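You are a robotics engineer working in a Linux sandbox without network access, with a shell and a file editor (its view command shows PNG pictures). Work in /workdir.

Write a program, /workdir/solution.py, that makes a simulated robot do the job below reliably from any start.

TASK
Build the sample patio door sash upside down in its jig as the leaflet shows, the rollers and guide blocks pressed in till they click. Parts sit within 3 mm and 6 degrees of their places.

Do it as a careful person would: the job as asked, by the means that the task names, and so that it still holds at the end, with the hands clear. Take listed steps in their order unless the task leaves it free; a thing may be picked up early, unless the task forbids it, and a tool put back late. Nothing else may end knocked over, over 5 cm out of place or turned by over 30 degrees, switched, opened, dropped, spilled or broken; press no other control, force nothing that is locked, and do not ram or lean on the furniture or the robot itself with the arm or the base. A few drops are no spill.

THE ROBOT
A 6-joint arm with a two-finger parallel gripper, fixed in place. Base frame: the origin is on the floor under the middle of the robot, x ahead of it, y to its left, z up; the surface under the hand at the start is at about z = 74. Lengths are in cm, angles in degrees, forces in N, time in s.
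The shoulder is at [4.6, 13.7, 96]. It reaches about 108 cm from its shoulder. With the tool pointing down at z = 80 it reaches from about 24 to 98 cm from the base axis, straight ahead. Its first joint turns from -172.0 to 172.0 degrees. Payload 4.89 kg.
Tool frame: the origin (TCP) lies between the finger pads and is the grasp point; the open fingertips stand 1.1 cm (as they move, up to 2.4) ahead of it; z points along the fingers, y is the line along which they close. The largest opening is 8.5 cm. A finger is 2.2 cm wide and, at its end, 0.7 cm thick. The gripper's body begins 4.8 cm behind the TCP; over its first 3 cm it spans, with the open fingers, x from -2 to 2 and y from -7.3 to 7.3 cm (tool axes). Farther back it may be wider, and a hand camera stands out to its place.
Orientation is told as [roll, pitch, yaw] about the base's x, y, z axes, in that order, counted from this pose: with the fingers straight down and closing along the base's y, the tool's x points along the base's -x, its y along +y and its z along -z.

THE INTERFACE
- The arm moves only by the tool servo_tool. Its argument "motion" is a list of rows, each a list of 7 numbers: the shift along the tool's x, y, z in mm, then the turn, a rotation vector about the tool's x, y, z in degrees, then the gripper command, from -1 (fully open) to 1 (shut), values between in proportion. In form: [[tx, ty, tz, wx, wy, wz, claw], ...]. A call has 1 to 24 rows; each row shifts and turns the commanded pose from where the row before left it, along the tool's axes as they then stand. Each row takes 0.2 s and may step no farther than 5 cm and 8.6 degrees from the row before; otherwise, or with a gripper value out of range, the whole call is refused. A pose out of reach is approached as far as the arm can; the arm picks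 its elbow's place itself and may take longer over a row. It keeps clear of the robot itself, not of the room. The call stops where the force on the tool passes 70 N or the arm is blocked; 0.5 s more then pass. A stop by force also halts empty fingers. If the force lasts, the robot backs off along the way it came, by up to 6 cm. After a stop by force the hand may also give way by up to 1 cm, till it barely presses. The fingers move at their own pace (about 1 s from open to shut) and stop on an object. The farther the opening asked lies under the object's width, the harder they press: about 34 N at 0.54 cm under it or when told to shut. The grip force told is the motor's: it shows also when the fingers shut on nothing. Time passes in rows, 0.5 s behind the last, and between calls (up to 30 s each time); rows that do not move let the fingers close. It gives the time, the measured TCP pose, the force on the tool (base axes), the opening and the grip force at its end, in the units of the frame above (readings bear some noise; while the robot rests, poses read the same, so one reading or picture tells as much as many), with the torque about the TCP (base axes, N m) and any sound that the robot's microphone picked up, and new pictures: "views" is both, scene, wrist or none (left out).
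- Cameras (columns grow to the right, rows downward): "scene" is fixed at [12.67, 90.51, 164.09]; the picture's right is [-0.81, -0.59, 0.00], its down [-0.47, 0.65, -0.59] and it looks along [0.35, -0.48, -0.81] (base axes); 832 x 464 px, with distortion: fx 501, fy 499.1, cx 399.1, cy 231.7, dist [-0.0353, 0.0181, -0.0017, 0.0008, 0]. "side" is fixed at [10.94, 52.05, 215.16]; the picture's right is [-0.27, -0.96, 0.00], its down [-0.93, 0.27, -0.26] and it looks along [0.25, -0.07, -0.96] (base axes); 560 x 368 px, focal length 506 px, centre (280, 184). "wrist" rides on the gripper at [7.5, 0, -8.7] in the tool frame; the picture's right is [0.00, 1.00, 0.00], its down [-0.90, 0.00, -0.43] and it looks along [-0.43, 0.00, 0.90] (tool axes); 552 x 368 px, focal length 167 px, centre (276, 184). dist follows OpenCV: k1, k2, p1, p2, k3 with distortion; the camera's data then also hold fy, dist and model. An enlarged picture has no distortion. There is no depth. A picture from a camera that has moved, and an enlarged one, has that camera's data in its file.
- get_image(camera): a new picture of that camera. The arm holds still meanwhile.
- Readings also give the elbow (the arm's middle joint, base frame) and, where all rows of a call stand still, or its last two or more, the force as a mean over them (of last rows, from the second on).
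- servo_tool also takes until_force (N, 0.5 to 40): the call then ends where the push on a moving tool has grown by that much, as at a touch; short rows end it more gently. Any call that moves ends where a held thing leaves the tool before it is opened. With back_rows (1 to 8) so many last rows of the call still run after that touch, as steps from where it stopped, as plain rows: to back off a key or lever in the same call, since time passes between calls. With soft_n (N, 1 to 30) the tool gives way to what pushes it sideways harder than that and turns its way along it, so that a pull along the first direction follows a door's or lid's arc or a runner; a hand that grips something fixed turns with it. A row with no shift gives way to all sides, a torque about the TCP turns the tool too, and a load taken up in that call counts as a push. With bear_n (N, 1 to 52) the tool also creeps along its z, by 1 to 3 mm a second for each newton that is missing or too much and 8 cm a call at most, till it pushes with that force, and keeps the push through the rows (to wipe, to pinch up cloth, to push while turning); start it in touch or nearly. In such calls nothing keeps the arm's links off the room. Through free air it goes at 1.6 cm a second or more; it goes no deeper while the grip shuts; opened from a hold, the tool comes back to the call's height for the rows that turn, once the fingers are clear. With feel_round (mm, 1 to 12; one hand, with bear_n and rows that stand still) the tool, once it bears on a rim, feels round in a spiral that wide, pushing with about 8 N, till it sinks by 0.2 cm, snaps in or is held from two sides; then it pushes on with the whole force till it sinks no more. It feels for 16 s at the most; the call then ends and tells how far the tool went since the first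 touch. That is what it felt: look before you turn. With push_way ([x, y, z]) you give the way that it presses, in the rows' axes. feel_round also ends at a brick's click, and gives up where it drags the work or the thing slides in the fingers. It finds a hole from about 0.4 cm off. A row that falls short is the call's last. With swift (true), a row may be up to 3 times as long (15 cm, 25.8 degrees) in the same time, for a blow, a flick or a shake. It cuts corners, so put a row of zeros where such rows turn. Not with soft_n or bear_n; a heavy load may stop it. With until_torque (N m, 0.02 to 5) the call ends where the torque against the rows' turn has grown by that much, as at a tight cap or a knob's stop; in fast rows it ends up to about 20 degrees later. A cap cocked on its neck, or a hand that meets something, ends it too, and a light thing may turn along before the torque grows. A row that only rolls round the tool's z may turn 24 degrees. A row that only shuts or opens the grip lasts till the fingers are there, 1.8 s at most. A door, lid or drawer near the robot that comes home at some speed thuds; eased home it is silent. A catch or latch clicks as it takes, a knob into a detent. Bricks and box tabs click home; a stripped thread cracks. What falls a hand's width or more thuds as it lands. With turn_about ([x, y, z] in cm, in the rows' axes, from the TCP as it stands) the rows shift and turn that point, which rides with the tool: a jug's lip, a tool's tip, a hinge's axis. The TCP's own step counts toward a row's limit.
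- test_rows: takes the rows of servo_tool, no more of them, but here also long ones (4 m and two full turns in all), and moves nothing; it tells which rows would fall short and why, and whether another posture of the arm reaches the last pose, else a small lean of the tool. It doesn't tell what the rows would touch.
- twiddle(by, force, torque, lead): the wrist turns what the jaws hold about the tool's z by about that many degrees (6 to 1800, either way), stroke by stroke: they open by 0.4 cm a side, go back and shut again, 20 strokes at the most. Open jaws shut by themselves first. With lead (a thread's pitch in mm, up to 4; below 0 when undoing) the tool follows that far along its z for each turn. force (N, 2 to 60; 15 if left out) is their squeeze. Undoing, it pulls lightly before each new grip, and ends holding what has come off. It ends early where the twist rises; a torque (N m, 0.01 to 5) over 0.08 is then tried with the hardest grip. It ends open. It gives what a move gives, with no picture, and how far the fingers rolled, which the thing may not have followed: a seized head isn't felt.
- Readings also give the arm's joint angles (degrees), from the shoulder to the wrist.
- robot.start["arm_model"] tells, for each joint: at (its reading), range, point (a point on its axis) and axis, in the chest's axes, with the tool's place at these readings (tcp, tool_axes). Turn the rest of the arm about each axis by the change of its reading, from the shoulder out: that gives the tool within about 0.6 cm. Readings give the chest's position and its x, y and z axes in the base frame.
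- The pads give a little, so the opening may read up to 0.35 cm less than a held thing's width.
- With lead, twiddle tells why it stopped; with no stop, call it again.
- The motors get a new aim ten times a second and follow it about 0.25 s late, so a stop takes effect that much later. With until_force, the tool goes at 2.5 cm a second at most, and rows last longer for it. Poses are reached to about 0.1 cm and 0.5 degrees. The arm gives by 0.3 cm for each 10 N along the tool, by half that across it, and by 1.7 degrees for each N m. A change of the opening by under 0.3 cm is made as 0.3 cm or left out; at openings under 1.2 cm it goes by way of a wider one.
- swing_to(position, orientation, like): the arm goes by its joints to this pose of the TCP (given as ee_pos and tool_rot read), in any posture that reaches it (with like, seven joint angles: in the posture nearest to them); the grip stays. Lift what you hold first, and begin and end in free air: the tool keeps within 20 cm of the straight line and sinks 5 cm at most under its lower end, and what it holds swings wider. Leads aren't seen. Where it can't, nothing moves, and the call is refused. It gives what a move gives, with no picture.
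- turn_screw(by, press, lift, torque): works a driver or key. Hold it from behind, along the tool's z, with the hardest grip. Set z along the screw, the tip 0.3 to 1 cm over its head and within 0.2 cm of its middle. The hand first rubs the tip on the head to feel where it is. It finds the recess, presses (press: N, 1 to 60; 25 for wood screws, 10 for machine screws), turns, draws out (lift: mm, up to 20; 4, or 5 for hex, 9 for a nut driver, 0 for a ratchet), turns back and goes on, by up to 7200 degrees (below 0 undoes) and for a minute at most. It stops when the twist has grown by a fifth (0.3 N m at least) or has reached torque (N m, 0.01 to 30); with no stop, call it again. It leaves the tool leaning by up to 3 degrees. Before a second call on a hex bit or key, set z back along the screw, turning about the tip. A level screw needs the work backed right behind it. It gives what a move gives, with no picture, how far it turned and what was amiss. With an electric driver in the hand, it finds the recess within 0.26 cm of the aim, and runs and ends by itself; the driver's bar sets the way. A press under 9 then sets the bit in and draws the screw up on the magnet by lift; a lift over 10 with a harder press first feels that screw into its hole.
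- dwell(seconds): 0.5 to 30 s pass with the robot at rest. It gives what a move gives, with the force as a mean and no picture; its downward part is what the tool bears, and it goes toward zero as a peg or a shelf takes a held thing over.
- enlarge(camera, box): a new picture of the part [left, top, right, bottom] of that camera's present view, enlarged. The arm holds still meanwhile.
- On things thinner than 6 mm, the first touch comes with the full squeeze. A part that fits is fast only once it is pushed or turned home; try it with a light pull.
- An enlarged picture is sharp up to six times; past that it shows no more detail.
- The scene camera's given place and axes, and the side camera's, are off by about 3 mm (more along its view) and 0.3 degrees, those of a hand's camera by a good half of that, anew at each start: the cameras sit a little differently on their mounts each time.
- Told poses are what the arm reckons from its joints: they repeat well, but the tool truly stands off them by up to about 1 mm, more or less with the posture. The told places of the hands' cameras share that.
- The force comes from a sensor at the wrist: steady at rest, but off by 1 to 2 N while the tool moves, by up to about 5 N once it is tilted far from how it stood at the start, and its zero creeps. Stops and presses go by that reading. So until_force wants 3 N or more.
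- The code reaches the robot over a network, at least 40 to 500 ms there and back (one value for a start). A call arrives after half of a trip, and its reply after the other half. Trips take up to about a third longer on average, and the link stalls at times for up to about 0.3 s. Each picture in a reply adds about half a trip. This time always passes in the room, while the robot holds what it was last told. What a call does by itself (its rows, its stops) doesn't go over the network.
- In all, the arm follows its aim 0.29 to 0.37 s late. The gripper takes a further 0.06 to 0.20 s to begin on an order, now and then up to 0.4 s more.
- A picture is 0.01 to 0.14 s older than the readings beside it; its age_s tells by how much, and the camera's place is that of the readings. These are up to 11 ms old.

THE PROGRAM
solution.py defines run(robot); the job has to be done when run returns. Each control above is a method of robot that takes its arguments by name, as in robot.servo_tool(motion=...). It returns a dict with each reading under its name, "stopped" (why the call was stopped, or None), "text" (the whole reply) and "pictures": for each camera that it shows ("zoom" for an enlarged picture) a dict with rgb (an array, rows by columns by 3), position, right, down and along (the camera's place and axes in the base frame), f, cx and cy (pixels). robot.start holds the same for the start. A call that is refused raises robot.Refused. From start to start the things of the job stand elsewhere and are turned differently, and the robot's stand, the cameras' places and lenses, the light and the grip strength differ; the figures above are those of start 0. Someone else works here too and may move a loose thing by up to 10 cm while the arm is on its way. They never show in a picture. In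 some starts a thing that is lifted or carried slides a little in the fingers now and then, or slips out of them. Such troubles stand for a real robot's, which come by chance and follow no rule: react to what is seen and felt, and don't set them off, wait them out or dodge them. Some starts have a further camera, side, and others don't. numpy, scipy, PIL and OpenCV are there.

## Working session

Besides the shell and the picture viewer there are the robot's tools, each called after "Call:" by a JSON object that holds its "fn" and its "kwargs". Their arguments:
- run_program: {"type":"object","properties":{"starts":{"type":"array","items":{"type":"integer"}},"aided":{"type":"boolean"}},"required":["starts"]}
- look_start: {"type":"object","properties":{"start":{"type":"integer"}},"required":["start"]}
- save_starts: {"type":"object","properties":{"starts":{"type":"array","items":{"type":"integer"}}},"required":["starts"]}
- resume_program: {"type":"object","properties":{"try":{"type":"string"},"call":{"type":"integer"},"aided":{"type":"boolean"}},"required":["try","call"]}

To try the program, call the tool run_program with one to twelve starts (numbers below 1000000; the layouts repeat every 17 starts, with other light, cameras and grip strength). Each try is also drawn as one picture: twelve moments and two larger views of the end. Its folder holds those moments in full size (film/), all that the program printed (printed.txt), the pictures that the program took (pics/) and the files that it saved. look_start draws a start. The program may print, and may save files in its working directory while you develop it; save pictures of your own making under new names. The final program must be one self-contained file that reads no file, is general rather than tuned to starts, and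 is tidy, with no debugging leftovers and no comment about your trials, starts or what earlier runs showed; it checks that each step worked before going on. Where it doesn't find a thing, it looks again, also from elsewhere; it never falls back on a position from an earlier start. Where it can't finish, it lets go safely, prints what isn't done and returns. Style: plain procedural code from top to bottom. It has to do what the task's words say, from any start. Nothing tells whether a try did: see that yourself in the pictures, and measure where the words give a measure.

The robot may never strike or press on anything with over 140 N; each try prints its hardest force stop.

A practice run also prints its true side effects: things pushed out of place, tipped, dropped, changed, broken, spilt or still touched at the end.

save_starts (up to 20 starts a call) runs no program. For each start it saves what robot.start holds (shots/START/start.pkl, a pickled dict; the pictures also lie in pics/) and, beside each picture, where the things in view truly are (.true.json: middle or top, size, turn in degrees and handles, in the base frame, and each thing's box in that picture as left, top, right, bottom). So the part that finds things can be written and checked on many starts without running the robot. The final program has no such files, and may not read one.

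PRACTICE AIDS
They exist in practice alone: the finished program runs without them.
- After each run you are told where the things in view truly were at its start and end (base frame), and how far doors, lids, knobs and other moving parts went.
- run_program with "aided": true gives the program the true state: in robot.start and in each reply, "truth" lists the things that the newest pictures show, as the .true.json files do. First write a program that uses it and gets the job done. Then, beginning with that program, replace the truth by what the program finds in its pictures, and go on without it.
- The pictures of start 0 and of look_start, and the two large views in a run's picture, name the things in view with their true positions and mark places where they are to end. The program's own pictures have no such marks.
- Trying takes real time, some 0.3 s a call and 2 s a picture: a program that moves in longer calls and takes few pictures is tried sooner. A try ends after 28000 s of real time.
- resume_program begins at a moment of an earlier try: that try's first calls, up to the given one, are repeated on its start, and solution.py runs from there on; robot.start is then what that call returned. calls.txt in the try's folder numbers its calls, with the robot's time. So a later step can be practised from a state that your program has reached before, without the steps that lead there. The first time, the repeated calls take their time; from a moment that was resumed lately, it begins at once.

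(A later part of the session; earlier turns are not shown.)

```bash
cd /workdir && cat src/a_geometry.py src/a_parts.py src/b_arm.py
```

```text
"""Builds the sample patio door sash upside down in its jig.

Lengths are in cm, angles in degrees. A pose is a 4 x 4 matrix. A box is a pose whose
axes are scaled by the box's half sizes.
"""
import collections
import functools
import itertools
from types import SimpleNamespace as Record

import cv2
import numpy as np
from numpy.linalg import inv, norm
from scipy.ndimage import gaussian_filter1d
from scipy.spatial.transform import Rotation

robot = None
arm = Record()
world = Record()


class Trouble(Exception):
    """A step did not go as planned."""


# ---------------------------------------------------------------- geometry

def frame(position=(0, 0, 0), turn=(0, 0, 0)):
    pose = np.eye(4)
    pose[:3, :3] = cv2.Rodrigues(np.radians(turn))[0]
    pose[:3, 3] = position
    return pose


def turned(x=0, y=0, z=0):
    return frame(turn=(x, y, z))


def raised(pose, height):
    return frame((0, 0, height)) @ pose


def apply(pose, points):
    return np.asarray(points, float) @ pose[:3, :3].T + pose[:3, 3]


def unit(vectors):
    return vectors / np.maximum(norm(vectors, axis=-1, keepdims=True), 1e-9)


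def turn_of(pose):
    return Rotation.from_matrix(pose[:3, :3]).as_rotvec(degrees=True)


def apart(a, b):
    """Distance and angle between two poses."""
    return np.array([norm(a[:3, 3] - b[:3, 3]), norm(turn_of(inv(a) @ b))])


def level(pose, height):
    """A pose stood upright at a height, with the heading of its x."""
    return frame((*pose[:2, 3], height), (0, 0, np.degrees(np.arctan2(pose[1, 0], pose[0, 0]))))


def box(x, y, z):
    low, high = np.array([x, y, z], float).T
    return frame((low + high) / 2) * [*np.abs(high - low) / 2, 1]


def extent(boxes):
    return np.abs(boxes[..., :3, 0]) + np.abs(boxes[..., :3, 1]) + np.abs(boxes[..., :3, 2])


def lowest(boxes):
    return (boxes[..., 2, 3] - extent(boxes)[..., 2]).min(-1)


def clearance(groups, obstacles, enough=4.0):
    """The least gap between each group of boxes and the obstacles, by separating axes."""
    least = np.full(len(groups), float(enough))
    middles, reaches = groups[..., :3, 3].transpose(2, 0, 1), extent(groups).transpose(2, 0, 1) + enough
    lows, highs = middles - reaches, middles + reaches
    for obstacle, half in zip(obstacles, extent(obstacles)):
        low, high = (obstacle[:3, 3] + sign * half for sign in (-1, 1))
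        near = (lows[2] < high[2]) & (lows[1] < high[1]) & (highs[1] > low[1]) & (lows[0] < high[0]) & (highs[0] > low[0])
        group, member = np.nonzero(near & (highs[2] > low[2]))
        if not len(group):
            continue
        size = norm(obstacle[:3, :3], axis=0)
        local = (inv(obstacle / [*size, 1]) @ groups[group, member])[:, :3].transpose(2, 1, 0)
        edges, offset = local[:3], local[3]
        crossed = [np.array([0 * e[0], e[2], -e[1]]) for e in edges] + [np.array([e[2], 0 * e[0], -e[0]]) for e in edges]
        axes = np.array([*np.eye(3)[:, :, None] + 0 * offset, *edges, *crossed, *[np.array([e[1], -e[0], 0 * e[0]]) for e in edges]])
        spans = np.abs(np.einsum('akn,ekn->ean', axes, local))
        lengths = np.sqrt(np.einsum('akn,akn->an', axes, axes))
        gaps = (spans[3] - spans[0] - spans[1] - spans[2] - np.einsum('akn,k->an', np.abs(axes), size) - 1e-6) / (lengths + 1e-12)
        np.minimum.at(least, group, gaps.max(0))
    return least


# ---------------------------------------------------------------- shapes
# A shape has edges (two ends and the normals of the two faces that meet there)
# and convex solids (sets of half spaces) that hide what lies behind them.

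def rectangle(half_x, half_y, x=0):
    return np.array([[half_x, half_y], [-half_x, half_y], [-half_x, -half_y], [half_x, -half_y]]) + [x, 0]


def loft(*levels):
    """The convex solid through outlines that are given as (height, outline) from below."""
    rings = [np.c_[outline, np.full(len(outline), z)] for z, outline in levels]
    sides = [unit(np.cross(np.roll(a, -1, 0) - a, b - a)) for a, b in zip(rings, rings[1:])]
    up = np.tile([0, 0, 1.0], (len(rings[0]), 1))
    faces = [-up, *sides, up]
    edges = [np.stack([r, np.roll(r, -1, 0), faces[i], faces[i + 1]], 1) for i, r in enumerate(rings)]
    edges += [np.stack([a, b, n, np.roll(n, 1, 0)], 1) for a, b, n in zip(rings, rings[1:], sides)]
    normals = np.vstack([*sides, -up[:1], up[:1]])
    return Record(edges=np.vstack(edges), solids=[np.c_[normals, (normals @ np.vstack(rings).T).max(1)]])


def prism(outline, bottom, top):
    return loft((bottom, outline), (top, outline))


def rim(outline, z):
    """The outline of an opening in the face at height z, which looks away from the middle."""
    ring = np.c_[outline, np.full(len(outline), z)]
    normal = np.tile([0, 0, np.sign(z)], (len(ring), 1))
    return Record(edges=np.stack([ring, np.roll(ring, -1, 0), normal, normal], 1), solids=[])


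def join(*shapes):
    return Record(edges=np.vstack([s.edges for s in shapes]), solids=[h for s in shapes for h in s.solids])


def moved(shape, pose):
    edges = shape.edges @ pose[:3, :3].T
    edges[:, :2] += pose[:3, 3]
    return Record(edges=edges, solids=[h * [1, 1, 1, -1] @ inv(pose) * [1, 1, 1, -1] for h in shape.solids])


def solid_of(some_box):
    axes = unit(some_box[:3, :3].T)
    normals = np.vstack([axes, -axes])
    return np.c_[normals, normals @ some_box[:3, 3] + np.tile(norm(some_box[:3, :3], axis=0), 2)]


# ---------------------------------------------------------------- the things of the job
# A part's frame lies in its middle, with z up as it stands in the jig.

HALF_TURN = [turned(z=0), turned(z=180)]
QUARTER_TURNS = [turned(z=90 * k) for k in range(4)]
FACES_UP = [turned(x=90 * k) for k in range(4)] + [turned(y=90), turned(y=-90)]
CUBE_TURNS = [frame(turn=turn) for turn in Rotation.create_group('O').as_rotvec(degrees=True)]
SOCKET = 9.9
ROLLER_POCKET = 5.5
HOLDER_FLOOR = 0.8


def kind_of(name, size, shape, colour, alike, boxes=None, bulk=None, opaque=None):
    """alike are the turns that leave a thing looking the same; bulk is the box that has its colour."""
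    half = np.array(size) / 2
    whole = box(*zip(-half, half))
    return Record(name=name, half=half, shape=shape, colour=colour, alike=alike,
                  boxes=np.array(boxes or [whole]), bulk=whole if bulk is None else bulk, opaque=opaque or boxes or [whole])


def rail_shape(half_height, *openings):
    sockets = [rectangle(0.83, 0.83, x) for x in (-SOCKET, SOCKET)] + [rectangle(8.83, 0.36)]
    grooved = -half_height if openings else half_height
    return join(prism(rectangle(11.5, 1.3), -half_height, half_height),
                *[rim(outline, grooved) for outline in sockets], *[rim(outline, half_height) for outline in openings])


def stile_shape():
    notch = [[1.6, -0.365], [1.1, -0.365], [1.1, 0.365], [1.6, 0.365]]
    shape = join(prism(np.vstack([rectangle(1.6, 1.3), notch]), -6, 6), *[rim(rectangle(0.83, 0.83), z) for z in (-6, 6)])
    shape.solids = prism(rectangle(1.6, 1.3), -6, 6).solids
    return shape


def pane_shape():
    shape = join(prism(rectangle(8.7, 6.7), -0.3, 0.3), *[rim(rectangle(7.9, 5.9), z) for z in (-0.3, 0.3)])
    shape.solids = []
    return moved(shape, turned(x=90))


def roller_shape():
    angles = np.radians(np.arange(0, 360, 15))
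    wheel = prism(1.7 * np.c_[np.cos(angles), np.sin(angles)], -0.36, 0.36)
    wheel.edges = wheel.edges[:2 * len(angles)]
    body = loft((-1.85, rectangle(2.36, 0.56)), (-1.63, rectangle(2.51, 0.71)), (0.54, rectangle(2.51, 0.71)))
    return join(body, moved(wheel, frame((0, 0, 0.15), (90, 0, 0))))


def jig_shape():
    def block(half_x, half_y, x, y):
        return moved(loft((0.8, rectangle(half_x, half_y)), (2.15, rectangle(half_x, half_y)),
                          (2.45, rectangle(half_x - 0.2, half_y - 0.2))), frame((x, y, 0)))
    return join(prism(rectangle(14, 4.45), 0, 0.8), *[block(0.71, 2.7, 12.29 * x, 0) for x in (-1, 1)],
                *[block(2.5, 0.7, 8.835 * x, 2.05 * y) for x in (-1, 1) for y in (-1, 1)])


HEAD_RAIL = kind_of('head rail', (23, 2.6, 3.2), rail_shape(1.6), 'dark', HALF_TURN)
ROLLER_RAIL = kind_of('roller rail', (23, 2.6, 4.4), rail_shape(
    2.2, rectangle(1.83, 0.73), *[rectangle(0.71, 0.71, x) for x in (-SOCKET, SOCKET)],
    *[rectangle(2.53, 0.73, x) for x in (-ROLLER_POCKET, ROLLER_POCKET)]), 'dark', HALF_TURN)
PEG = kind_of('corner peg', (1.6, 1.6, 5), loft(
    (-2.5, rectangle(0.64, 0.64)), (-2.22, rectangle(0.8, 0.8)), (2.22, rectangle(0.8, 0.8)), (2.5, rectangle(0.64, 0.64))),
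    'white', QUARTER_TURNS + [turn @ turned(x=180) for turn in QUARTER_TURNS])
STILE = kind_of('stile', (3.2, 2.6, 12), stile_shape(), 'dark', [turned(), turned(x=180)])
PANE = kind_of('pane', (17.4, 0.6, 13.4), pane_shape(), 'dark', HALF_TURN + [turn @ turned(x=180) for turn in HALF_TURN],
               opaque=[turn @ bar for turn in (turned(), turned(y=180))
                       for bar in (box((-8.7, 8.7), (-0.3, 0.3), (5.9, 6.7)), box((7.9, 8.7), (-0.3, 0.3), (-6.7, 6.7)))])
ROLLER_BOXES = [box((-2.5, 2.5), (-0.7, 0.7), (-1.85, 0.5)), box((-1.5, 1.5), (-0.42, 0.42), (0.5, 1.85))]
ROLLER = kind_of('roller', (5, 1.4, 3.7), roller_shape(), 'silver', HALF_TURN, ROLLER_BOXES, ROLLER_BOXES[0])
GUIDE = kind_of('guide block', (2.2, 2.2, 2.2), join(
    loft((-1.1, rectangle(0.57, 0.57)), (-0.87, rectangle(0.7, 0.7)), (0.08, rectangle(0.7, 0.7))),
    loft((0.08, rectangle(1.1, 1.1)), (0.87, rectangle(1.1, 1.1)), (1.1, rectangle(0.95, 0.95)))), 'dark', QUARTER_TURNS,
    [box((-1.1, 1.1), (-1.1, 1.1), (0.1, 1.1)), box((-0.68, 0.68), (-0.68, 0.68), (-1.1, 0.1))])
SEAL = kind_of('dust seal', (3.6, 1.4, 2.4), join(prism(rectangle(1.67, 0.58), 0.22, 1.13), loft(
    (-1.2, rectangle(1.66, 0.56)), (-0.98, rectangle(1.8, 0.7)), (0.22, rectangle(1.8, 0.7)))), 'grey', HALF_TURN)
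JIG_BOXES = [box((-14, 14), (-4.45, 4.45), (0, 0.8)), box((6.3, 13), (-2.75, 2.75), (0, 2.45)),
             box((-13, -6.3), (-2.75, 2.75), (0, 2.45))]
JIG = kind_of('jig', (28, 8.9, 0), jig_shape(), 'wood', HALF_TURN, JIG_BOXES, JIG_BOXES[0])
HOLDER_BOXES = [box((-7, 7), (-3, 3), (0, 0.8)), box((-6, 6), (-1.8, 1.8), (0, 3))]
HOLDER = kind_of('pane holder', (14, 6, 0), join(prism(rectangle(7, 3), 0, 0.8), *[
    prism(rectangle(6, 0.7) + [0, y], 0.8, 3) for y in (-1.1, 1.1)]), 'wood', HALF_TURN, HOLDER_BOXES, HOLDER_BOXES[0])
LEAFLET = kind_of('leaflet', (0, 42, 0), moved(prism(rectangle(0.1, 21, 0.1), 0, 30.7), turned(y=16)), 'silver', [turned()],
                  [turned(y=16) @ b for b in (box((0, 0.6), (-21, 21), (0, 30.7)), box((0, 12), (-10, 10), (0, 26)))])
STOCK = [(JIG, 1), (HOLDER, 1), (HEAD_RAIL, 1), (ROLLER_RAIL, 1), (PANE, 1), (STILE, 2),
         (PEG, 4), (ROLLER, 2), (GUIDE, 2), (SEAL, 1)]


# ---------------------------------------------------------------- the arm's geometry

POINTING_DOWN = turned(y=180)
UPPER_ARM, FOREARM, WRIST_ASIDE, WRIST_AHEAD, HAND_LENGTH = 42.5, 39.2, 13.35, 10.0, 24.2
JOINT_LOW = np.array([-165, -90, 14, -60, 25, -170])
JOINT_HIGH = np.array([165, 105, 158, 265, 155, 170])
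FULL_OPENING = 8.52


def spin(axis, angles):
    a, b = {'x': (1, 2), 'y': (2, 0), 'z': (0, 1)}[axis]
    poses = np.tile(np.eye(4), (len(angles), 1, 1))
    poses[:, a, a] = poses[:, b, b] = np.cos(np.radians(angles))
    poses[:, b, a] = np.sin(np.radians(angles))
    poses[:, a, b] = -poses[:, b, a]
    return poses


def link_frames(joints):
    """Frames of forearm, first wrist link, second wrist link and tool for rows of joint angles."""
    j = np.atleast_2d(joints).T
    elbow = frame(arm.shoulder) @ spin('z', j[0]) @ spin('y', j[1]) @ frame((0, 0, UPPER_ARM)) @ spin('y', j[2])
    first = elbow @ frame((0, 0, FOREARM)) @ spin('y', -j[3])
    second = first @ frame((WRIST_AHEAD, WRIST_ASIDE, 0)) @ spin('x', 90 - j[4])
    tool = second @ spin('z', -j[5]) @ frame((0, 0, -HAND_LENGTH)) @ POINTING_DOWN
    return elbow, first, second, tool


def joints_for(poses):
    """Joint angles for tool poses, with the elbow up, and whether each pose is in reach."""
    poses = np.reshape(poses, (-1, 4, 4))
    wrist = poses[:, :3, 3] - HAND_LENGTH * poses[:, :3, 2] - arm.shoulder
    radius = np.sqrt(np.maximum((wrist[:, :2] ** 2).sum(1) - WRIST_ASIDE ** 2, 1))
    pan = np.degrees(np.arctan2(wrist[:, 1], wrist[:, 0]) - np.arctan2(WRIST_ASIDE, radius))
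    rest = spin('z', -pan) @ poses @ POINTING_DOWN
    pitch = np.arctan2(rest[:, 0, 2], rest[:, 2, 2])
    roll = np.arcsin(np.clip(-rest[:, 1, 2], -1, 1))
    twist = np.arctan2(rest[:, 1, 0], rest[:, 1, 1])
    out, up = radius - WRIST_AHEAD * np.cos(pitch), wrist[:, 2] + WRIST_AHEAD * np.sin(pitch)
    bend = np.arccos(np.clip((out ** 2 + up ** 2 - UPPER_ARM ** 2 - FOREARM ** 2) / (2 * UPPER_ARM * FOREARM), -1, 1))
    lean = np.arctan2(out, up) - np.arctan2(FOREARM * np.sin(bend), UPPER_ARM + FOREARM * np.cos(bend))
    joints = np.c_[pan, np.degrees(np.c_[lean, bend, lean + bend - pitch, np.pi / 2 - roll, -twist])]
    return joints, ((joints > JOINT_LOW) & (joints < JOINT_HIGH)).all(1)


def fingertip(opening):
    """How far the fingertips stand ahead of the TCP."""
    return np.sqrt(5.715 ** 2 - (opening / 2 - 0.55) ** 2) - 3.27


@functools.lru_cache(None)
def hand_boxes(opening):
    tip, half = fingertip(opening), opening / 2
    boxes = [box((-2, 2), np.array([-1, 1]) * max(half + 3.2, 6.6), (-10, tip - 6.2)),
             box((-3.9, 3.9), (-4.3, 4.3), (-16, -6.8)),
             box((3, 10.5), (-2, 2), (-14.5, -8.2)),
             box((-7, -3), (-2.5, 2.5), (-14, -6.8))]
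    for side in (-1, 1):
        boxes += [box((-1.1, 1.1), side * (half + np.array([0, 0.8])), (tip - 1.9, tip)),
                  box((-1.3, 1.3), side * (half + np.array([0, 1.6])), (tip - 3.6, tip - 1.9)),
                  box((-2, 2), side * (half + np.array([0, 3.1])), (tip - 6.2, tip - 3.6))]
    return np.array(boxes)


def arm_boxes(joints, carried):
    """The boxes of the arm's outer links and of what rides on the tool, for rows of joint angles."""
    elbow, first, second, tool = link_frames(joints)
    thick = np.array([-4.2, 4.2])
    links = [elbow @ box(thick, (-4.2, 5), (0, FOREARM + 4.2)),
             elbow @ box((-6, 6), (-6, 19), (-6, 12)),
             first @ box(thick, (-6, WRIST_ASIDE + 4.2), thick),
             first @ box((-6, WRIST_AHEAD + 4.2), WRIST_ASIDE + thick, thick),
             second @ box(thick, thick, (-10, 6))]
    return np.concatenate([np.stack(links, 1), tool[:, None] @ carried], 1)


def carried_boxes():
    hand = hand_boxes(arm.opening)
    return np.concatenate([hand, arm.hold @ arm.load.kind.boxes]) if arm.load else hand


def others(*ignored):
    return [thing for thing in world.things if not any(thing is other for other in ignored)]


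def obstacles(*ignored):
    return np.concatenate([world.keep_out] + [t.pose @ t.kind.boxes for t in others(arm.load, *ignored)])


# ---------------------------------------------------------------- moving

def told_pose(reply):
    pose = frame(reply['ee_pos'])
    pose[:3, :3] = Rotation.from_euler('xyz', reply['tool_rot'], degrees=True).as_matrix()
    return pose @ POINTING_DOWN


def line(start, end, step):
    """Poses from start to end, at most step apart and within the turn that a row allows."""
    distance, angle = apart(start, end)
    count = int(max(1, np.ceil(distance / step), np.ceil(angle / 8)))
    change = inv(start) @ end
    return [start @ frame(change[:3, 3] * k / count, turn_of(change) * k / count) for k in range(1, count + 1)]


def send(poses, options):
    """One call of the arm, with a row for each pose. Gives the poses that it passed, back from where it is now."""
    rows, aims = [], [arm.aim]
    for pose in poses:
        change = inv(aims[-1]) @ pose
        shift, turn = np.round(change[:3, 3], 2), np.round(turn_of(change), 1)
        rows.append([float(v) for v in (*shift * 10, *turn, arm.claw)])
        aims.append(aims[-1] @ frame(shift, turn))
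    arm.reply = robot.servo_tool(motion=rows, **options)
    arm.opening, arm.aim, arm.told = arm.reply['gripper_width'], aims[-1], told_pose(arm.reply)
    arm.snapped |= any(sound in str(arm.reply.get('heard')) for sound in ('snap', 'click'))
    arm.stopped = arm.reply['stopped'] or ('out of reach' if 'out of reach' in arm.reply['text'] else '')
    if arm.stopped:
        passed = [pose for a, b in zip(aims, aims[1:]) for pose in [a, *line(a, b, 0.1)]]
        nearest = min(passed, key=lambda pose: apart(pose, arm.told) @ [1, 0.1])
        arm.aim = nearest if (apart(nearest, arm.told) < (0.5, 2)).all() else arm.told
    note('  servo', len(rows), options or '', apart(arm.aim, arm.told), brief(arm.reply))  #DEV
    return aims[::-1]


def follow(poses, **options):
    """Leads the tool through the poses. Tells whether it came to the last."""
    for first in range(0, len(poses), 24):
        way_back = send(poses[first:first + 24], options)
        stopped = arm.stopped
        if arm.load and 'left the tool' in stopped:
            send([arm.aim] * 5, {})
        if arm.load and arm.opening < 0.3:
            world.things = others(arm.load)
            name, arm.load = arm.load.kind.name, None
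            raise Trouble(f'the {name} slipped out of the fingers')
        if stopped == 'out of reach':
            raise Trouble('the place is out of reach')
        if stopped:
            return False
        if (apart(arm.aim, arm.told) > (1.2, 4)).any():
            nearest = np.argmin([apart(pose, arm.told) @ [1, 0.1] for pose in way_back])
            send(way_back[1:nearest + 2], {})
            raise Trouble('something is in the way of the arm')
    return True


def move(*poses, step=2.0, **options):
    """Moves along straight lines."""
    return follow([p for a, b in zip((arm.aim, *poses), poses) for p in line(a, b, step)], **options)


def set_opening(opening):
    arm.claw = float(np.clip(1 - 2 * opening / FULL_OPENING, -1, 1))
    follow([arm.aim])


def settle(pose):
    """Goes to a pose with a last step that is large enough for the arm to follow it exactly."""
    return move(raised(pose, 0.35) @ turned(z=1.5), pose, pose, step=0.9)


def sweep(a, b, step):
    """Joint angles from a to b, so close that the tool moves about step from one to the next."""
    coarse = link_frames(np.linspace(a, b, 5))[3]
    shifts, turns = zip(*map(apart, coarse, coarse[1:]))
    return np.linspace(a, b, 1 + int(max(1, np.ceil(4 * max(max(shifts) / step, max(turns) / (1.8 * step))))))


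def fall_risk(places):
    """How bad it is to lose a part at these places: the higher up and the nearer the bench's edge, the worse."""
    x, y, height = np.moveaxis(apply(inv(world.bench), places), -1, 0)
    inside = np.minimum(x + BENCH_DEPTH / 2, BENCH_WIDTH / 2 - np.abs(y))
    return height / 8 * (1 + np.maximum(0.6 * height + 4 - inside, 0) / 3)


def route(start, goal, carried, around):
    """Joint angles at the corners of a clear way between two tool poses, or None. A load is kept low and over the bench."""
    def room(joints):
        boxes = arm_boxes(joints, carried)
        return np.minimum(clearance(boxes, around), lowest(boxes) - world.top)

    def above(pose):
        inward = unit((arm.shoulder - pose[:3, 3]) * [1, 1, 0])
        shifts = [inward * back + [0, 0, up] for back in (0, 8, 20) for up in (0, 2, 5, 9, 14, 19, 26, 36)]
        shifts += [inward * 3 + [0, side, up] for side in (-5, 5) for up in (3, 10, 22)]
        return [frame(shift) @ pose for shift in shifts]

    loaded = len(carried) > len(hand_boxes(0))
    poses = above(start) + above(goal)
    last = len(poses) // 2
    ways = [(0, a, a, b, last) for a in range(last) for b in range(last, 2 * last)]
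    if loaded and goal[2, 3] > start[2, 3] + 10:
        for x, y in itertools.product((-11, 0, 11), (-24, -12, 0, 12, 24)):
            top = frame((x, y, 1.5)) @ goal
            ways += [(0, a, len(poses) + k, len(poses), last) for k in (1, 2, 3, 4) for a in range(k + 1)]
            poses += [top] + [frame((top - start)[:3, 3] * [1, 1, 0] + [0, 0, up]) @ start for up in (2, 5, 9, 14)]
    nodes, reached = joints_for(poses)
    reached[[0, last]] = True
    places, free = link_frames(nodes)[3][:, :3, 3], room(nodes)
    known = {}

    def clear(a, b, margin):
        if (a, b) not in known:
            joints = sweep(nodes[a], nodes[b], 1.5)
            known[a, b] = room(joints), link_frames(joints)[3][:, :3, 3]
        gaps, spots = known[a, b]
        near_ends = [min(free[end], margin) - 0.3 + 0.15 * norm(spots - places[end], axis=1) for end in (0, last)]
        return (gaps >= np.minimum(margin, np.minimum(*near_ends))).all()

    ways = np.array(ways)[reached[np.array(ways)].all(1)]
    passed = np.linspace(places[ways[:, :-1]], places[ways[:, 1:]], 5)
    costs = (norm(passed[-1] - passed[0], axis=-1) * (1 + loaded * fall_risk(passed).mean(0))).sum(1)
    for margin in (3.0, 1.5, 0.7, 0.15):
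        for way in ways[costs.argsort()]:
            legs = [(a, b) for a, b in zip(way, way[1:]) if a != b]
            if all(clear(a, b, margin) for a, b in sorted(legs, key=lambda leg: leg not in known)):
                return [nodes[0]] + [nodes[b] for _, b in legs]
    return None


def travel(goal):
    """Goes to a pose along a clear way; slowly and by feel where it is tight or leads down among the things."""
    carried, around = carried_boxes(), obstacles()
    corners = route(arm.aim, goal, carried, around)
    if corners is None:
        raise Trouble('no clear way for the arm')
    legs = [sweep(a, b, 3 if arm.load else 4.2) for a, b in zip(corners, corners[1:])]
    joints = np.vstack([corners[0]] + [rows for leg in legs for rows in (leg[1:], leg[-1])])
    boxes = arm_boxes(joints, carried)
    heights = lowest(boxes) - world.top
    wary = (clearance(boxes, around)[1:] < 1.2) | ((heights[1:] < 13) & (np.diff(heights) < -0.3))
    poses = zip(link_frames(joints[1:])[3], wary | np.r_[False, wary[:-1]])
    for slowly, stretch in itertools.groupby(poses, key=lambda item: item[1]):
        if not follow([pose for pose, _ in stretch], **(dict(until_force=12) if slowly else {})):
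            raise Trouble('the arm was stopped on its way')
```

```bash
cd /workdir && cat src/e_grasp.py
```

```text
# ---------------------------------------------------------------- choosing a grip

HOPELESS = 16


def handles_of(kind):
    """The blocks of a part that the pads can pinch, and spots on it to aim them at."""
    if kind is ROLLER:
        return [kind.bulk, box((-1.2, 1.2), (-0.42, 0.42), (0.5, 1.7))], [(0, 0, z) for z in (-0.7, -0.35, 0, 0.6, 1.2)]
    if kind is GUIDE:
        return [box((-1.1, 1.1), (-1.1, 1.1), (0.1, 0.9)), box((-0.68, 0.68), (-0.68, 0.68), (-1.1, 0.1))], [(0, 0, 0.5)]
    if kind is SEAL:
        return [box((-1.8, 1.8), (-0.7, 0.7), (-1.2, 0)), box((-1.67, 1.67), (-0.57, 0.57), (0, 1))], [(0, 0, -0.6), (0, 0, 0.6)]
    ends = np.array([-1, 1]) * (kind.half[2] - 1)
    if kind is PANE:
        return [kind.bulk], [(x, 0, 0.9 * z) for x in (-6, -3, 0, 3, 6) for z in ends] + [(-7.2, 0, 0), (7.2, 0, 0)]
    if kind in (HEAD_RAIL, ROLLER_RAIL):
        return [kind.bulk], [(x, 0, z) for x in (-3, 0, 3) for z in ends]
    return [kind.bulk], [(0, 0, z) for z in (*ends, *ends / 2, 0)]


def grips_of(kind):
    """The ways to hold a part: tool poses in its frame, with width, middle of the contact and a cost."""
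    blocks, spots = handles_of(kind)
    pad = grid(frame((0, 0, -1.8), (90, 0, 0)), 1.1, 1.8, 0.2).reshape(-1, 3)
    grips = []
    for axis, across in enumerate((turned(z=90), turned(), turned(x=90))):
        if kind.half[axis] > 3 or (axis == 2 and kind not in (HEAD_RAIL, ROLLER_RAIL)):
            continue
        for spot, angle, depth in itertools.product(spots, range(0, 360, 15), (-0.3, 0, 0.3, 0.6, 0.9, 1.2)):
            tips = frame(spot * (1 - np.eye(3)[axis])) @ across @ turned(y=angle) @ frame((0, 0, depth))
            points = apply(tips, pad)
            widths = np.max([(np.abs(np.delete(apply(inv(b), points), axis, 1)) < 1).all(1) * 2 * b[axis, axis] for b in blocks], 0)
            touching = points[widths > max(widths.max() - 0.05, 0)]
            area = 0.04 * len(touching)
            tool = tips @ frame((0, 0, -fingertip(widths.max())))
            if area > 0.7 and clearance((tool @ hand_boxes(widths.max())[:4])[None], kind.boxes)[0] > 1:
                grips += [(tool @ turn, widths.max(), touching.mean(0), 2.5 / area + 0.1 * widths.max()) for turn in HALF_TURN]
    tools, widths, contacts, costs = map(np.array, zip(*grips))
    return Record(tools=tools, widths=widths, contacts=contacts, costs=costs, skews=0 * costs)


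def standoff(kind, pose, tool, width):
    """The tool drawn back along its fingers till they are clear of a part."""
    rise = (pose[2, 3] + np.abs(pose[2, :3]) @ kind.half + 2.5) - (tool[..., 2, 3] + fingertip(width) * tool[..., 2, 2])
    back = tool.copy()
    back[..., :3, 3] -= tool[..., :3, 2] * np.clip(rise / np.maximum(-tool[..., 2, 2], 0.5), 4, 9)[..., None]
    return back


def skew_grips(thing):
    """Grips that are turned about the upright against a part's faces. They only do to shift it."""
    grips, middle = thing.kind.grips, frame(thing.pose[:3, 3])
    yaws = np.array([0] if thing.kind.half[0] > 3 else [0, 15, -15, 30, -30, 45])
    tools = np.concatenate([inv(thing.pose) @ middle @ turned(z=yaw) @ inv(middle) @ thing.pose @ grips.tools for yaw in yaws])
    skews = np.repeat(np.abs(yaws), len(grips.tools))
    spans = 2 * extent(inv(tools) @ thing.kind.bulk)[:, 1]
    widths = np.where(skews > 0, np.ceil(2 * spans) / 2, np.tile(grips.widths, len(yaws)))
    costs = np.tile(grips.costs, len(yaws)) + 0.15 * skews + np.where(widths < 7.1, 0, np.inf)
    return Record(tools=tools, widths=widths, contacts=np.tile(grips.contacts, (len(yaws), 1)), costs=costs, skews=skews)


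def grip_costs(kind, grips, pose, rise, play, things):
    """What speaks against each grip on a part at a pose among things: lean, tight room, leverage and a poor view.

    rise is how far the part goes straight up from there, play how much wider the fingers open.
    """
    tools = pose @ grips.tools
    lean = np.degrees(np.arccos(np.clip(-tools[:, 2, 2], -1, 1)))
    sight = unit(pose[:3, 3] - (tools @ NOMINAL_MOUNT)[:, :3, 3])
    costs = (lean / 30) ** 1.5 + 1.2 * (1 + sight[:, 2]) + 0.6 * norm((grips.contacts @ pose[:3, :3].T)[:, :2], axis=1)
    tips = tools[:, 2, 3] + fingertip(grips.widths) * tools[:, 2, 2] - 1.1 * np.abs(tools[:, 2, 0])
    costs[(lean > 93) | (tips < world.top + 0.1) | np.isinf(grips.costs)] = np.inf
    tight = np.concatenate([t.pose @ t.kind.boxes for t in things if t.built or t.kind is HOLDER])
    loose = np.concatenate([world.keep_out] + [t.pose @ t.kind.boxes for t in things if not (t.built or t.kind is HOLDER)])
    back = standoff(kind, pose, tools, grips.widths)
    middle = tools.copy()
    middle[:, :3, 3] = (tools + back)[:, :3, 3] / 2
    widths, which = np.unique(grips.widths, return_inverse=True)
    gaps = np.full((2, len(tools)), 1.5)
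    for poses, extra in ((tools, 0), (tools, play), (middle, play), (back, play), (frame((0, 0, rise)) @ tools, 0)):
        left = np.nonzero(np.isfinite(costs))[0]
        if not len(left):
            break
        joints, reached = joints_for(poses[left])
        costs[left] += np.where(reached, 0.02 * np.maximum(35 - joints[:, 2], 0), np.inf)
        joints, left = joints[reached], left[reached]
        boxes = arm_boxes(joints, np.array([hand_boxes(min(w + extra, FULL_OPENING)) for w in widths])[which[left]])
        gaps[:, left] = np.minimum(gaps[:, left], [np.minimum(clearance(boxes, tight, 1.5), lowest(boxes) - world.top),
                                                   clearance(boxes, loose, 1.5)])
        costs[(gaps[0] < 0.13) | (gaps[1] < 0.2)] = np.inf
    return costs + 3 * np.maximum(0.4 - gaps[0], 0) + 2 * (1.5 - gaps[1]) ** 2


def lift_of(thing):
    return 3.0 if thing.kind is PANE else 1.5


def sash_before(kind):
    """The parts of the sash as they will stand when the last part of a kind is fetched."""
    count = max(index for index, step in enumerate(STEPS) if step.kind is kind)
    return [Record(kind=step.kind, pose=world.jig.pose @ step.place, built=True) for step in STEPS[:count]]


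def cost_later(kind, pose):
    """What it will cost to take a part at a pose beside the grown sash."""
    things = [t for t in world.things if t.kind in (JIG, HOLDER, LEAFLET)] + sash_before(kind)
    return min((kind.grips.costs + grip_costs(kind, kind.grips, pose, 1.5, 1.6, things)).min(), HOPELESS)


def free_spots(thing, count):
    """Roomy spots on the bench within easy reach."""
    spots = np.array([frame(p) for p in grid(world.bench, BENCH_DEPTH / 2 - 8, BENCH_WIDTH / 2 - 10, 2).reshape(-1, 3)])
    room = clearance(spots[:, None] @ box((-0.1, 0.1), (-0.1, 0.1), (0, 12)), obstacles(thing), 13)
    worth = room - 0.2 * np.maximum(np.abs(norm(spots[:, :2, 3] - arm.shoulder[:2], axis=1) - 58) - 8, 0)
    worth -= 0.05 * norm(spots[:, :2, 3] - thing.pose[:2, 3], axis=1)
    chosen = []
    for _ in range(count):
        chosen.append(spots[worth.argmax()])
        worth[norm(spots[:, :3, 3] - chosen[-1][:3, 3], axis=1) < 14] = -np.inf
    return chosen


def resting_places(thing, ways=FACES_UP):
    """Poses in which a part can be put down to be taken again: on the bench, or for the pane in its holder."""
    kind, around, places = thing.kind, obstacles(thing), []
    if kind is PANE:
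        return [Record(pose=standing(kind, turned(y=90 * k), raised(t.pose, HOLDER_FLOOR) @ turn), rise=4, cost=3 + k % 2, final=False)
                for t in world.things if t.kind is HOLDER for k in range(4) for turn in HALF_TURN]
    for spot, way, yaw in itertools.product(free_spots(thing, 3), ways, range(0, 360, 30)):
        pose = standing(kind, way, spot @ turned(z=yaw))
        half = np.abs(way[:3, :3]) @ kind.half
        steady = half[:2].min() / half[2] > 0.1 and not on_wheel(kind, pose)
        on_bench = (np.abs(apply(inv(world.bench), pose[:3, 3])) + extent(inv(world.bench) @ pose @ kind.boxes[0]))[0] < BENCH_DEPTH / 2
        if steady and on_bench and clearance((pose @ kind.boxes)[None], around)[0] > 2:
            places.append(Record(pose=pose, rise=1.5, cost=3 + 0.4 * half[2] / half[:2].min(), final=False))
    return places


def taking_costs(thing, grips):
    """The cost of taking a part with each grip, and how much wider than the part the fingers then open."""
    wide, narrow = (grip_costs(thing.kind, grips, thing.pose, lift_of(thing), play, others(thing)) + 2 * (2 - play) for play in (2, 1))
    swing = np.abs(joints_for(thing.pose @ grips.tools)[0] - joints_for(arm.aim)[0]).max(1)
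    return grips.costs + np.minimum(wide, narrow) + 0.002 * swing, np.where(wide <= narrow, 2.0, 1.0)


def plans_from(thing, grips, plays, goals, table):
    """The cheapest grips for each goal, from a table of costs."""
    plans = []
    for goal, costs in zip(goals, table):
        for k in np.argsort(costs)[:4]:
            if np.isfinite(costs[k]):
                swing = np.ptp(joints_for(np.array([thing.pose, goal.pose]) @ grips.tools[k])[0], axis=0).max()
                plans.append(Record(thing=thing, goal=goal, cost=costs[k] + 0.002 * swing, tool=grips.tools[k], width=grips.widths[k],
                                    contact=grips.contacts[k], skew=grips.skews[k], play=plays[k]))
    return plans


def direct_plans(thing, goals):
    """Ways to bring a part to one of its goals with one grip."""
    kind, grips = thing.kind, thing.kind.grips
    taking, plays = taking_costs(thing, grips)
    table = [taking + grip_costs(kind, grips, goal.pose, goal.rise, 1.2, others(thing)) + goal.cost for goal in goals]
    return plans_from(thing, grips, plays, goals, table)


def regrip_plans(thing, goals):
    """Ways to bring a part to a resting place from which a few more grips lead to one of its goals."""
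    kind, grips = thing.kind, thing.kind.grips
    taking, plays = taking_costs(thing, grips)
    rests = resting_places(thing)
    if not rests or np.isinf(taking).all():
        return []
    onward = np.min([grip_costs(kind, grips, goal.pose, goal.rise, 1.2, others(thing)) + goal.cost for goal in goals], 0)
    resting = np.array([grip_costs(kind, grips, rest.pose, rest.rise, 1.6, others(thing)) for rest in rests])
    for _ in range(3):
        via = resting + ((resting + grips.costs + onward).min(1) + [rest.cost for rest in rests])[:, None]
        onward = np.minimum(onward, via.min(0))
    return plans_from(thing, grips, plays, rests, taking + via)


def shifting_plans(thing):
    """Ways to bring a part, the same way up, to a roomier spot."""
    if thing.kind is PANE:
        return []
    grips = skew_grips(thing)
    taking, plays = taking_costs(thing, grips)
    best = np.argsort(taking)[:60]
    grips = Record(**{name: values[best] for name, values in vars(grips).items()})
    rests = resting_places(thing, [nearest_way(thing.kind, thing.pose)])
    rests = [rest for rest in rests if apart(rest.pose, thing.pose)[0] > 5 and np.isfinite(taking[best[0]])]
    table = [taking[best] + grip_costs(thing.kind, grips, rest.pose, rest.rise, 1.6, others(thing)) + cost_later(thing.kind, rest.pose)
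             for rest in rests]
    return plans_from(thing, grips, plays[best], rests, table)


def first_with_a_way(plans):
    """The cheapest plan for which the arm has a clear way to the part, and with it to the goal."""
    for plan in sorted(plans, key=lambda plan: plan.cost)[:24]:
        thing, goal = plan.thing, plan.goal
        opened = hand_boxes(min(plan.width + plan.play, FULL_OPENING))
        loaded = np.concatenate([hand_boxes(plan.width), inv(plan.tool) @ thing.kind.boxes])
        if (route(arm.aim, standoff(thing.kind, thing.pose, thing.pose @ plan.tool, plan.width), opened, obstacles())
                and route(raised(thing.pose, lift_of(thing)) @ plan.tool, raised(goal.pose, goal.rise) @ plan.tool, loaded, obstacles(thing))):
            return plan
    return None
```

```bash
cd /workdir && cat src/f_task.py | sed -n 1,290p
```

```text
# ---------------------------------------------------------------- the steps of the leaflet

def step_of(name, kind, place, bases, depth, yaw=0):
    """place is the part's middle in the jig, bases what it goes into or onto, and depth how far."""
    return Record(name=name, kind=kind, place=frame(place, (0, 0, yaw)), bases=bases, depth=depth, clicks=kind in (ROLLER, GUIDE))


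STEPS = [
    step_of('head rail', HEAD_RAIL, (0, 0, 2.4), ['jig'], 1.65),
    step_of('first lower peg', PEG, (-SOCKET, 0, 3.9), ['head rail'], 2.6),
    step_of('second lower peg', PEG, (SOCKET, 0, 3.9), ['head rail'], 2.6),
    step_of('first stile', STILE, (-SOCKET, 0, 10), ['head rail'], 2.4),
    step_of('second stile', STILE, (SOCKET, 0, 10), ['head rail'], 2.4, 180),
    step_of('pane', PANE, (0, 0, 9.9), ['first stile', 'second stile'], 12.8),
    step_of('first upper peg', PEG, (-SOCKET, 0, 15.9), ['first stile'], 2.6),
    step_of('second upper peg', PEG, (SOCKET, 0, 15.9), ['second stile'], 2.6),
    step_of('roller rail', ROLLER_RAIL, (0, 0, 18.2), ['first stile', 'second stile'], 2.4),
    step_of('first roller', ROLLER, (-ROLLER_POCKET, 0, 19.9), ['roller rail'], 2.35),
    step_of('second roller', ROLLER, (ROLLER_POCKET, 0, 19.9), ['roller rail'], 2.35),
    step_of('first guide block', GUIDE, (-SOCKET, 0, 20.3), ['roller rail'], 1.2),
    step_of('second guide block', GUIDE, (SOCKET, 0, 20.3), ['roller rail'], 1.2),
    step_of('dust seal', SEAL, (0, 0, 20.4), ['roller rail'], 1.2),
]
FITTINGS = {step.name: step for step in STEPS if step.bases == ['roller rail']}
HOVER = 2.0


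def goal_of(step):
    """Where a part belongs, going by where the things that take it really stand."""
    bases = [world.built[name] for name in step.bases]
    if len(bases) == 1:
        return bases[0].pose @ inv(bases[0].place) @ step.place
    ends = np.array([base.pose[:3, 3] for base in bases])
    yaw = np.degrees(np.arctan2(*(ends[1] - ends[0])[1::-1]))
    return frame(ends.mean(0) + [0, 0, step.place[2, 3] - bases[0].place[2, 3]], (0, 0, yaw))


def goals_of(step):
    """The goal in all its equal turns; a small part may also be let go when it is short of its seat."""
    shorts = np.arange(0, step.depth - 0.55, 0.3) if step.name in FITTINGS else [0]
    return [Record(pose=raised(goal_of(step), short) @ turn, turn=turn, short=short,
                   rise=step.depth - short + HOVER, cost=1.5 * short, final=True)
            for turn in step.kind.alike for short in shorts]


# ---------------------------------------------------------------- taking and putting down

def close_ups(thing):
    """Pictures of a part near the fingers, taken at rest. They also tell where the tool is."""
    settle(arm.aim)
    if thing.kind is STILE:
        views = [photo(3, apply(thing.pose, (0, 0, z))) for z in (-5, 5)]
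    else:
        views = [photo(3, thing.pose[:3, 3] - [0, 0, 1]) if thing.kind.half[0] < 3 else photo()]
    arm.aim = views[-1].tool
    return views


def identify(thing):
    """Takes a close look at a loose part. Tells whether it lies as was thought."""
    views = close_ups(thing)
    fits = [fit_pose(thing, pose, views, FLAT, (0.5, 0.3, 0.15)) for pose in flips(thing.kind, thing.pose, 0.7)]
    fit = max(fits, key=lambda fit: fit.evidence * (1.15 if fit is fits[0] else 1))
    note('look', thing.kind.name, show(fit.pose), np.array([f.evidence for f in fits]).round(), float(fit.quality), fit.count, 'shift', np.array(apart(fit.pose, thing.pose)), versus(thing, fit.pose))  #DEV
    if fit.quality < (0.45 if thing.kind.half.max() > 3 else 0.38) or fit.count < 10:
        world.things = others(thing)
        raise Trouble(f'the {thing.kind.name} is not where it was')
    as_thought = fit is fits[0] and (apart(fit.pose, thing.pose) < (0.6, 8)).all()
    thing.pose = fit.pose
    return as_thought


def pick(plan):
    """Takes a part and lifts it. Does not where a close look calls for another plan."""
    thing = plan.thing
    set_opening(plan.width + plan.play)
    travel(standoff(thing.kind, thing.pose, thing.pose @ plan.tool, plan.width))
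    if not identify(thing):
        return False
    tool = thing.pose @ plan.tool
    above = standoff(thing.kind, thing.pose, tool, plan.width)
    if not (settle(above) and move(tool, step=0.5, until_force=8)):
        move(above)
        raise Trouble(f'the fingers met something on their way to the {thing.kind.name}')
    set_opening(0)
    if not -0.35 - 1.6 * (plan.skew > 0) < arm.opening - plan.width < 0.35:
        set_opening(plan.width + plan.play)
        move(above)
        raise Trouble(f'the fingers did not get the {thing.kind.name}')
    arm.hold = arm.grip = inv(plan.tool)
    arm.load, arm.contact, arm.snapped = thing, apply(arm.grip, plan.contact), False
    if not move(raised(arm.aim, lift_of(thing)), step=0.75):
        raise Trouble(f'the {thing.kind.name} did not come up')
    return True


def face_view(pane):
    """A picture of the held pane from the fixed camera, in a list, since the hand's camera sees it edge on."""
    base = min((t for t in world.things if t.kind in (JIG, HOLDER)), key=lambda t: apart(t.pose, pane.pose)[0])
    view = scene_photo((pane.pose + base.pose)[:3, 3] / 2 + [0, 0, 2], 38)
    return [view] if calibrate_scene(view, [t for t in others(pane) if apart(t.pose, base.pose)[0] < 16]) else []


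def fit_held(views, wide=False):
    """Fits the held part to pictures. It may have slid between the pads, and where it fits badly or wide is set, turned.

    A guide block or the seal shows too little of itself to tell more than its shift to the side.
    """
    load, pivot = arm.load, arm.aim @ frame(arm.contact)
    small = load.kind in (GUIDE, SEAL)

    def fit_from(x, z, angle):
        freedom = (0.05, 0.01, 0, 0, 0, 0) if small else (0.2, 0.04, 0.15, 0.1, 2 if angle else 0.4, 0.3)
        pose = pivot @ frame((x, 0, z), (0, angle, 0)) @ inv(pivot) @ load.pose
        return fit_pose(load, pose, views, freedom, (0.4, 0.25, 0.12, 0.08, 0.05)[small:], pivot)

    fit = fit_from(0, 0, 0)
    for angles, gain, enough in (([0], 0.06, 0.45 + wide), ((-12, -5, 5, 12), 0.06, 0.5), (range(-90, 91, 6), 0.15, 0)):
        slid = max(itertools.starmap(fit_from, itertools.product((-0.5, 0, 0.5), [0] if small else (0, 0.4, 0.9), angles)),
                   key=lambda fit: fit.quality * (fit.count > 12))
        note('  alt', float(fit.quality), float(slid.quality), np.array(apart(fit.pose, slid.pose)), versus(load, slid.pose))  #DEV
        fit = slid if slid.quality > fit.quality + gain else fit
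        if small or fit.quality > enough:
            break
    change = inv(pivot) @ fit.pose @ inv(load.pose) @ pivot  #DEV
    note('hold', load.kind.name, change[:3, 3], turn_of(change), float(fit.quality), fit.count, versus(load, fit.pose), 'prior', versus(load, load.pose)[:26])  #DEV
    return fit


def measure_hold(wide=False, sag=0):
    """Finds how the part lies in the fingers now, if it hangs lower by sag. Gives the pictures from the hand's camera."""
    load = arm.load
    load.pose = arm.aim @ arm.hold
    views = close_ups(load)
    faces = face_view(load) if load.kind is PANE else []
    if faces or load.kind is not PANE:
        load.pose = raised(arm.aim @ arm.grip, -sag)
        load.pose = fit_held(views + faces, wide).pose
    arm.hold = inv(arm.aim) @ load.pose
    return views


def release(play=1.2):
    """Opens the fingers, lifts them off whatever they touch and draws them back from the part."""
    thing, width = arm.load, arm.opening
    thing.pose, arm.load = arm.aim @ arm.hold, None
    set_opening(width + play)
    move(raised(arm.aim, 0.6), raised(arm.aim, 0.6), standoff(thing.kind, thing.pose, raised(arm.aim, 0.6), width), step=1)


def put_down(rest, square=True):
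    """Sets the held part on the bench. It is measured first if it is held square."""
    thing = arm.load
    travel(raised(rest.pose, rest.rise) @ inv(arm.hold))
    if square:
        measure_hold()
    seat = rest.pose @ inv(arm.hold)
    settle(raised(seat, rest.rise - 0.9))
    move(raised(seat, -0.4), step=0.2, until_force=4)
    release(1.2 if square else 2)
    thing.pose = rest.pose
    identify(thing)


# ---------------------------------------------------------------- fitting a part

TRIALS = [(0, 0, 0), (0, 0, 0), (0.15, 0, 0), (-0.15, 0, 0), (0, 0.15, 0), (0, -0.15, 0), (0, 0, 1), (0, 0, -1),
          (0.15, 0.15, 0), (-0.15, -0.15, 0), (0.15, -0.15, 0), (-0.15, 0.15, 0)]


def height_over(pose):
    return arm.reply['ee_pos'][2] - pose[2, 3]


def line_up(step, turn, trial, views):
    """Measures what takes the held part, and brings that over its place. Gives the tool's pose at the seat."""
    for base in (world.built[name] for name in step.bases):
        fit = fit_pose(base, base.pose, views, (0.03, 0.03, 0, 0, 0, 0.1), (0.25, 0.12, 0.08))
        note('base', base.kind.name, (fit.pose - base.pose)[:3, 3], apart(fit.pose, base.pose)[1], float(fit.quality), fit.count, versus(base, fit.pose))  #DEV
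        if fit.quality > 0.4 and camera_of(views[0])[2, 2] < -0.5:
            base.pose = fit.pose
    seat = goal_of(step) @ frame((*trial[:2], 0), (0, 0, trial[2])) @ turn @ inv(arm.hold)
    if not usable([raised(seat, step.depth - 0.6)], hand_boxes(arm.opening), obstacles(), 0)[0]:
        raise Trouble(f'the {step.name} has slid too far in the fingers')
    move(raised(seat, step.depth + 1.5))
    settle(raised(seat, step.depth + 0.8))
    return seat


def enter(step, seat):
    """Lowers the held part into the mouth of its place. Tells whether it went in."""
    move(raised(seat, step.depth - 0.6), step=0.125, until_force=5)
    note('ENTRY', step.name, step.depth - height_over(seat))  #DEV
    if step.kind is not PANE or height_over(seat) > step.depth - 0.35:
        return height_over(seat) < step.depth - 0.35
    # A pane that catches by a corner turns between the pads before the wrist feels it.
    move(raised(seat, step.depth - 1.8), step=0.25, until_force=5)
    arm.load.pose = arm.aim @ arm.hold
    faces = face_view(arm.load)
    return not faces or apart(fit_held(faces, wide=True).pose, arm.load.pose)[1] < 3


def insert(step, goal):
    """Leads the held part into its place and lets go of it."""
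    travel(raised(goal.pose, goal.rise) @ inv(arm.hold))
    sag = 0
    for count, trial in enumerate(TRIALS):
        seat = line_up(step, goal.turn, trial, measure_hold(count % 2, sag))
        if enter(step, seat):
            move(raised(seat, goal.short or -0.2), step=0.5 if step.depth > 5 else 0.25, until_force=10)
            note('MISS', height_over(seat), 'short', goal.short)  #DEV
            if height_over(seat) < max(min(1.2, step.depth - 0.7), goal.short + 0.25):
                release()
                return
        if step.kind in (GUIDE, SEAL):
            sag = np.clip(sag + height_over(seat) - step.depth, 0, 0.8)
        move(raised(seat, step.depth + 1.5), step=0.75)
    raise Trouble(f'the {step.name} would not go in')


def hand_over(spot, yaws):
    """The tool with its shut fingertips on a spot on top of the sash, in the yaw and lean that are easiest to get to."""
    axis = unit(np.cross(spot[:3, 3] - arm.shoulder, [0, 0, 1]))
    leans = np.repeat([0, 5, 10, 15], len(yaws))
    tools = np.array([frame(turn=axis * lean) @ spot @ turned(z=yaw) @ POINTING_DOWN for lean, yaw in zip(leans, itertools.cycle(yaws))])
    for tool in tools:
        corners = np.c_[rectangle(1.1, 0.7), np.zeros(4)] @ tool[:3, :3].T
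        touching = corners[corners[:, 2] < corners[:, 2].min() + 0.04].mean(0)
        tool[:3, 3] = spot[:3, 3] - fingertip(0) * tool[:3, 2] - touching * [0.7, 0.7, 1]
    swing = np.abs(joints_for(tools)[0] - joints_for(arm.aim)[0]).max(1)
    good = joints_for(tools)[1] & usable(raised(tools, 3.5), hand_boxes(0), obstacles(), 0.3)
    return tools[(swing + 40 * leans + 2000 * ~good).argmin()]


def press(step, thing):
    """Pushes a part home with the shut fingertips, and feels whether it is at its seat."""
    rail = step.kind in (HEAD_RAIL, ROLLER_RAIL)
    set_opening(0)
    for x in (-8.6, 8.6) if rail else (0,):
        top = hand_over(goal_of(step) @ frame((x, 0, step.kind.half[2])), (90, -90) if rail else (0, 180))
        above = raised(top, max(thing.pose[2, 3] - goal_of(step)[2, 3], 0) + 2)
        travel(above)
        settle(above)
        move(raised(top, -0.6), step=0.2, until_force=7)
        note('PRESS', step.name, 7, height_over(top), show(top))  #DEV
        for force in (20, 32, 40) if step.clicks and -0.4 < height_over(top) < 0.5 else ():
            if not arm.snapped:
                move(raised(top, -2), step=0.15, until_force=force)
                note('PRESS', step.name, force, height_over(top), arm.snapped)  #DEV
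        height = height_over(top)
        move(raised(top, max(height, 0) + 2.5))
    if not -0.3 < height < 0.22:
        raise Trouble(f'the {step.name} is not at its seat')
    thing.pose = goal_of(step)


def count_as_built(step, thing):
    """Counts a step as done. A fitting that gave no click is looked at from the side."""
    thing.built, thing.place, world.built[step.name] = True, step.place, thing
    world.things = others(thing) + [thing]
    if step.name in FITTINGS and not (step.clicks and arm.snapped):
        check_fittings()


def side_views(spot):
    """Two pictures of a spot on the sash from the robot's side, which show how high things stand."""
    views = [look_from(spot + world.bench[:3, :3] @ [-18, side, 12], spot, 0) for side in (-9, 9)]
    return [view for view in views if view]


def fit_in_place(step, thing, views, heights):
    """Fits a part at some heights over its seat, by the edges that an empty place would not show as well."""
    goal = goal_of(step)
    mouth = goal @ box((-13, 13), (-2, 2), (-20, min(step.depth, 2.6) + 0.25 - step.kind.half[2]))
    fit = max((fit_pose(thing, raised(goal, height), views, (0.05, 0.05, 0.1, 0.5, 0.5, 0.5), (0.3, 0.2, 0.12), masks=[mouth])
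               for height in heights), key=lambda fit: fit.evidence)
    note('in place?', step.name, (fit.pose - goal)[:3, 3], turn_of(inv(goal) @ fit.pose), float(fit.quality), fit.count, versus(thing, fit.pose))  #DEV
    return fit


def check_fittings():
    """Looks whether the sash stands upright with all that was put into its roller rail at its seat."""
    top = apply(world.built['roller rail'].pose, (0, 0, ROLLER_RAIL.half[2]))
    views = side_views(top)
    if right_sash(views):
        views = side_views(top)
    for name in [name for name in FITTINGS if name in world.built]:
        thing = world.built[name]
```

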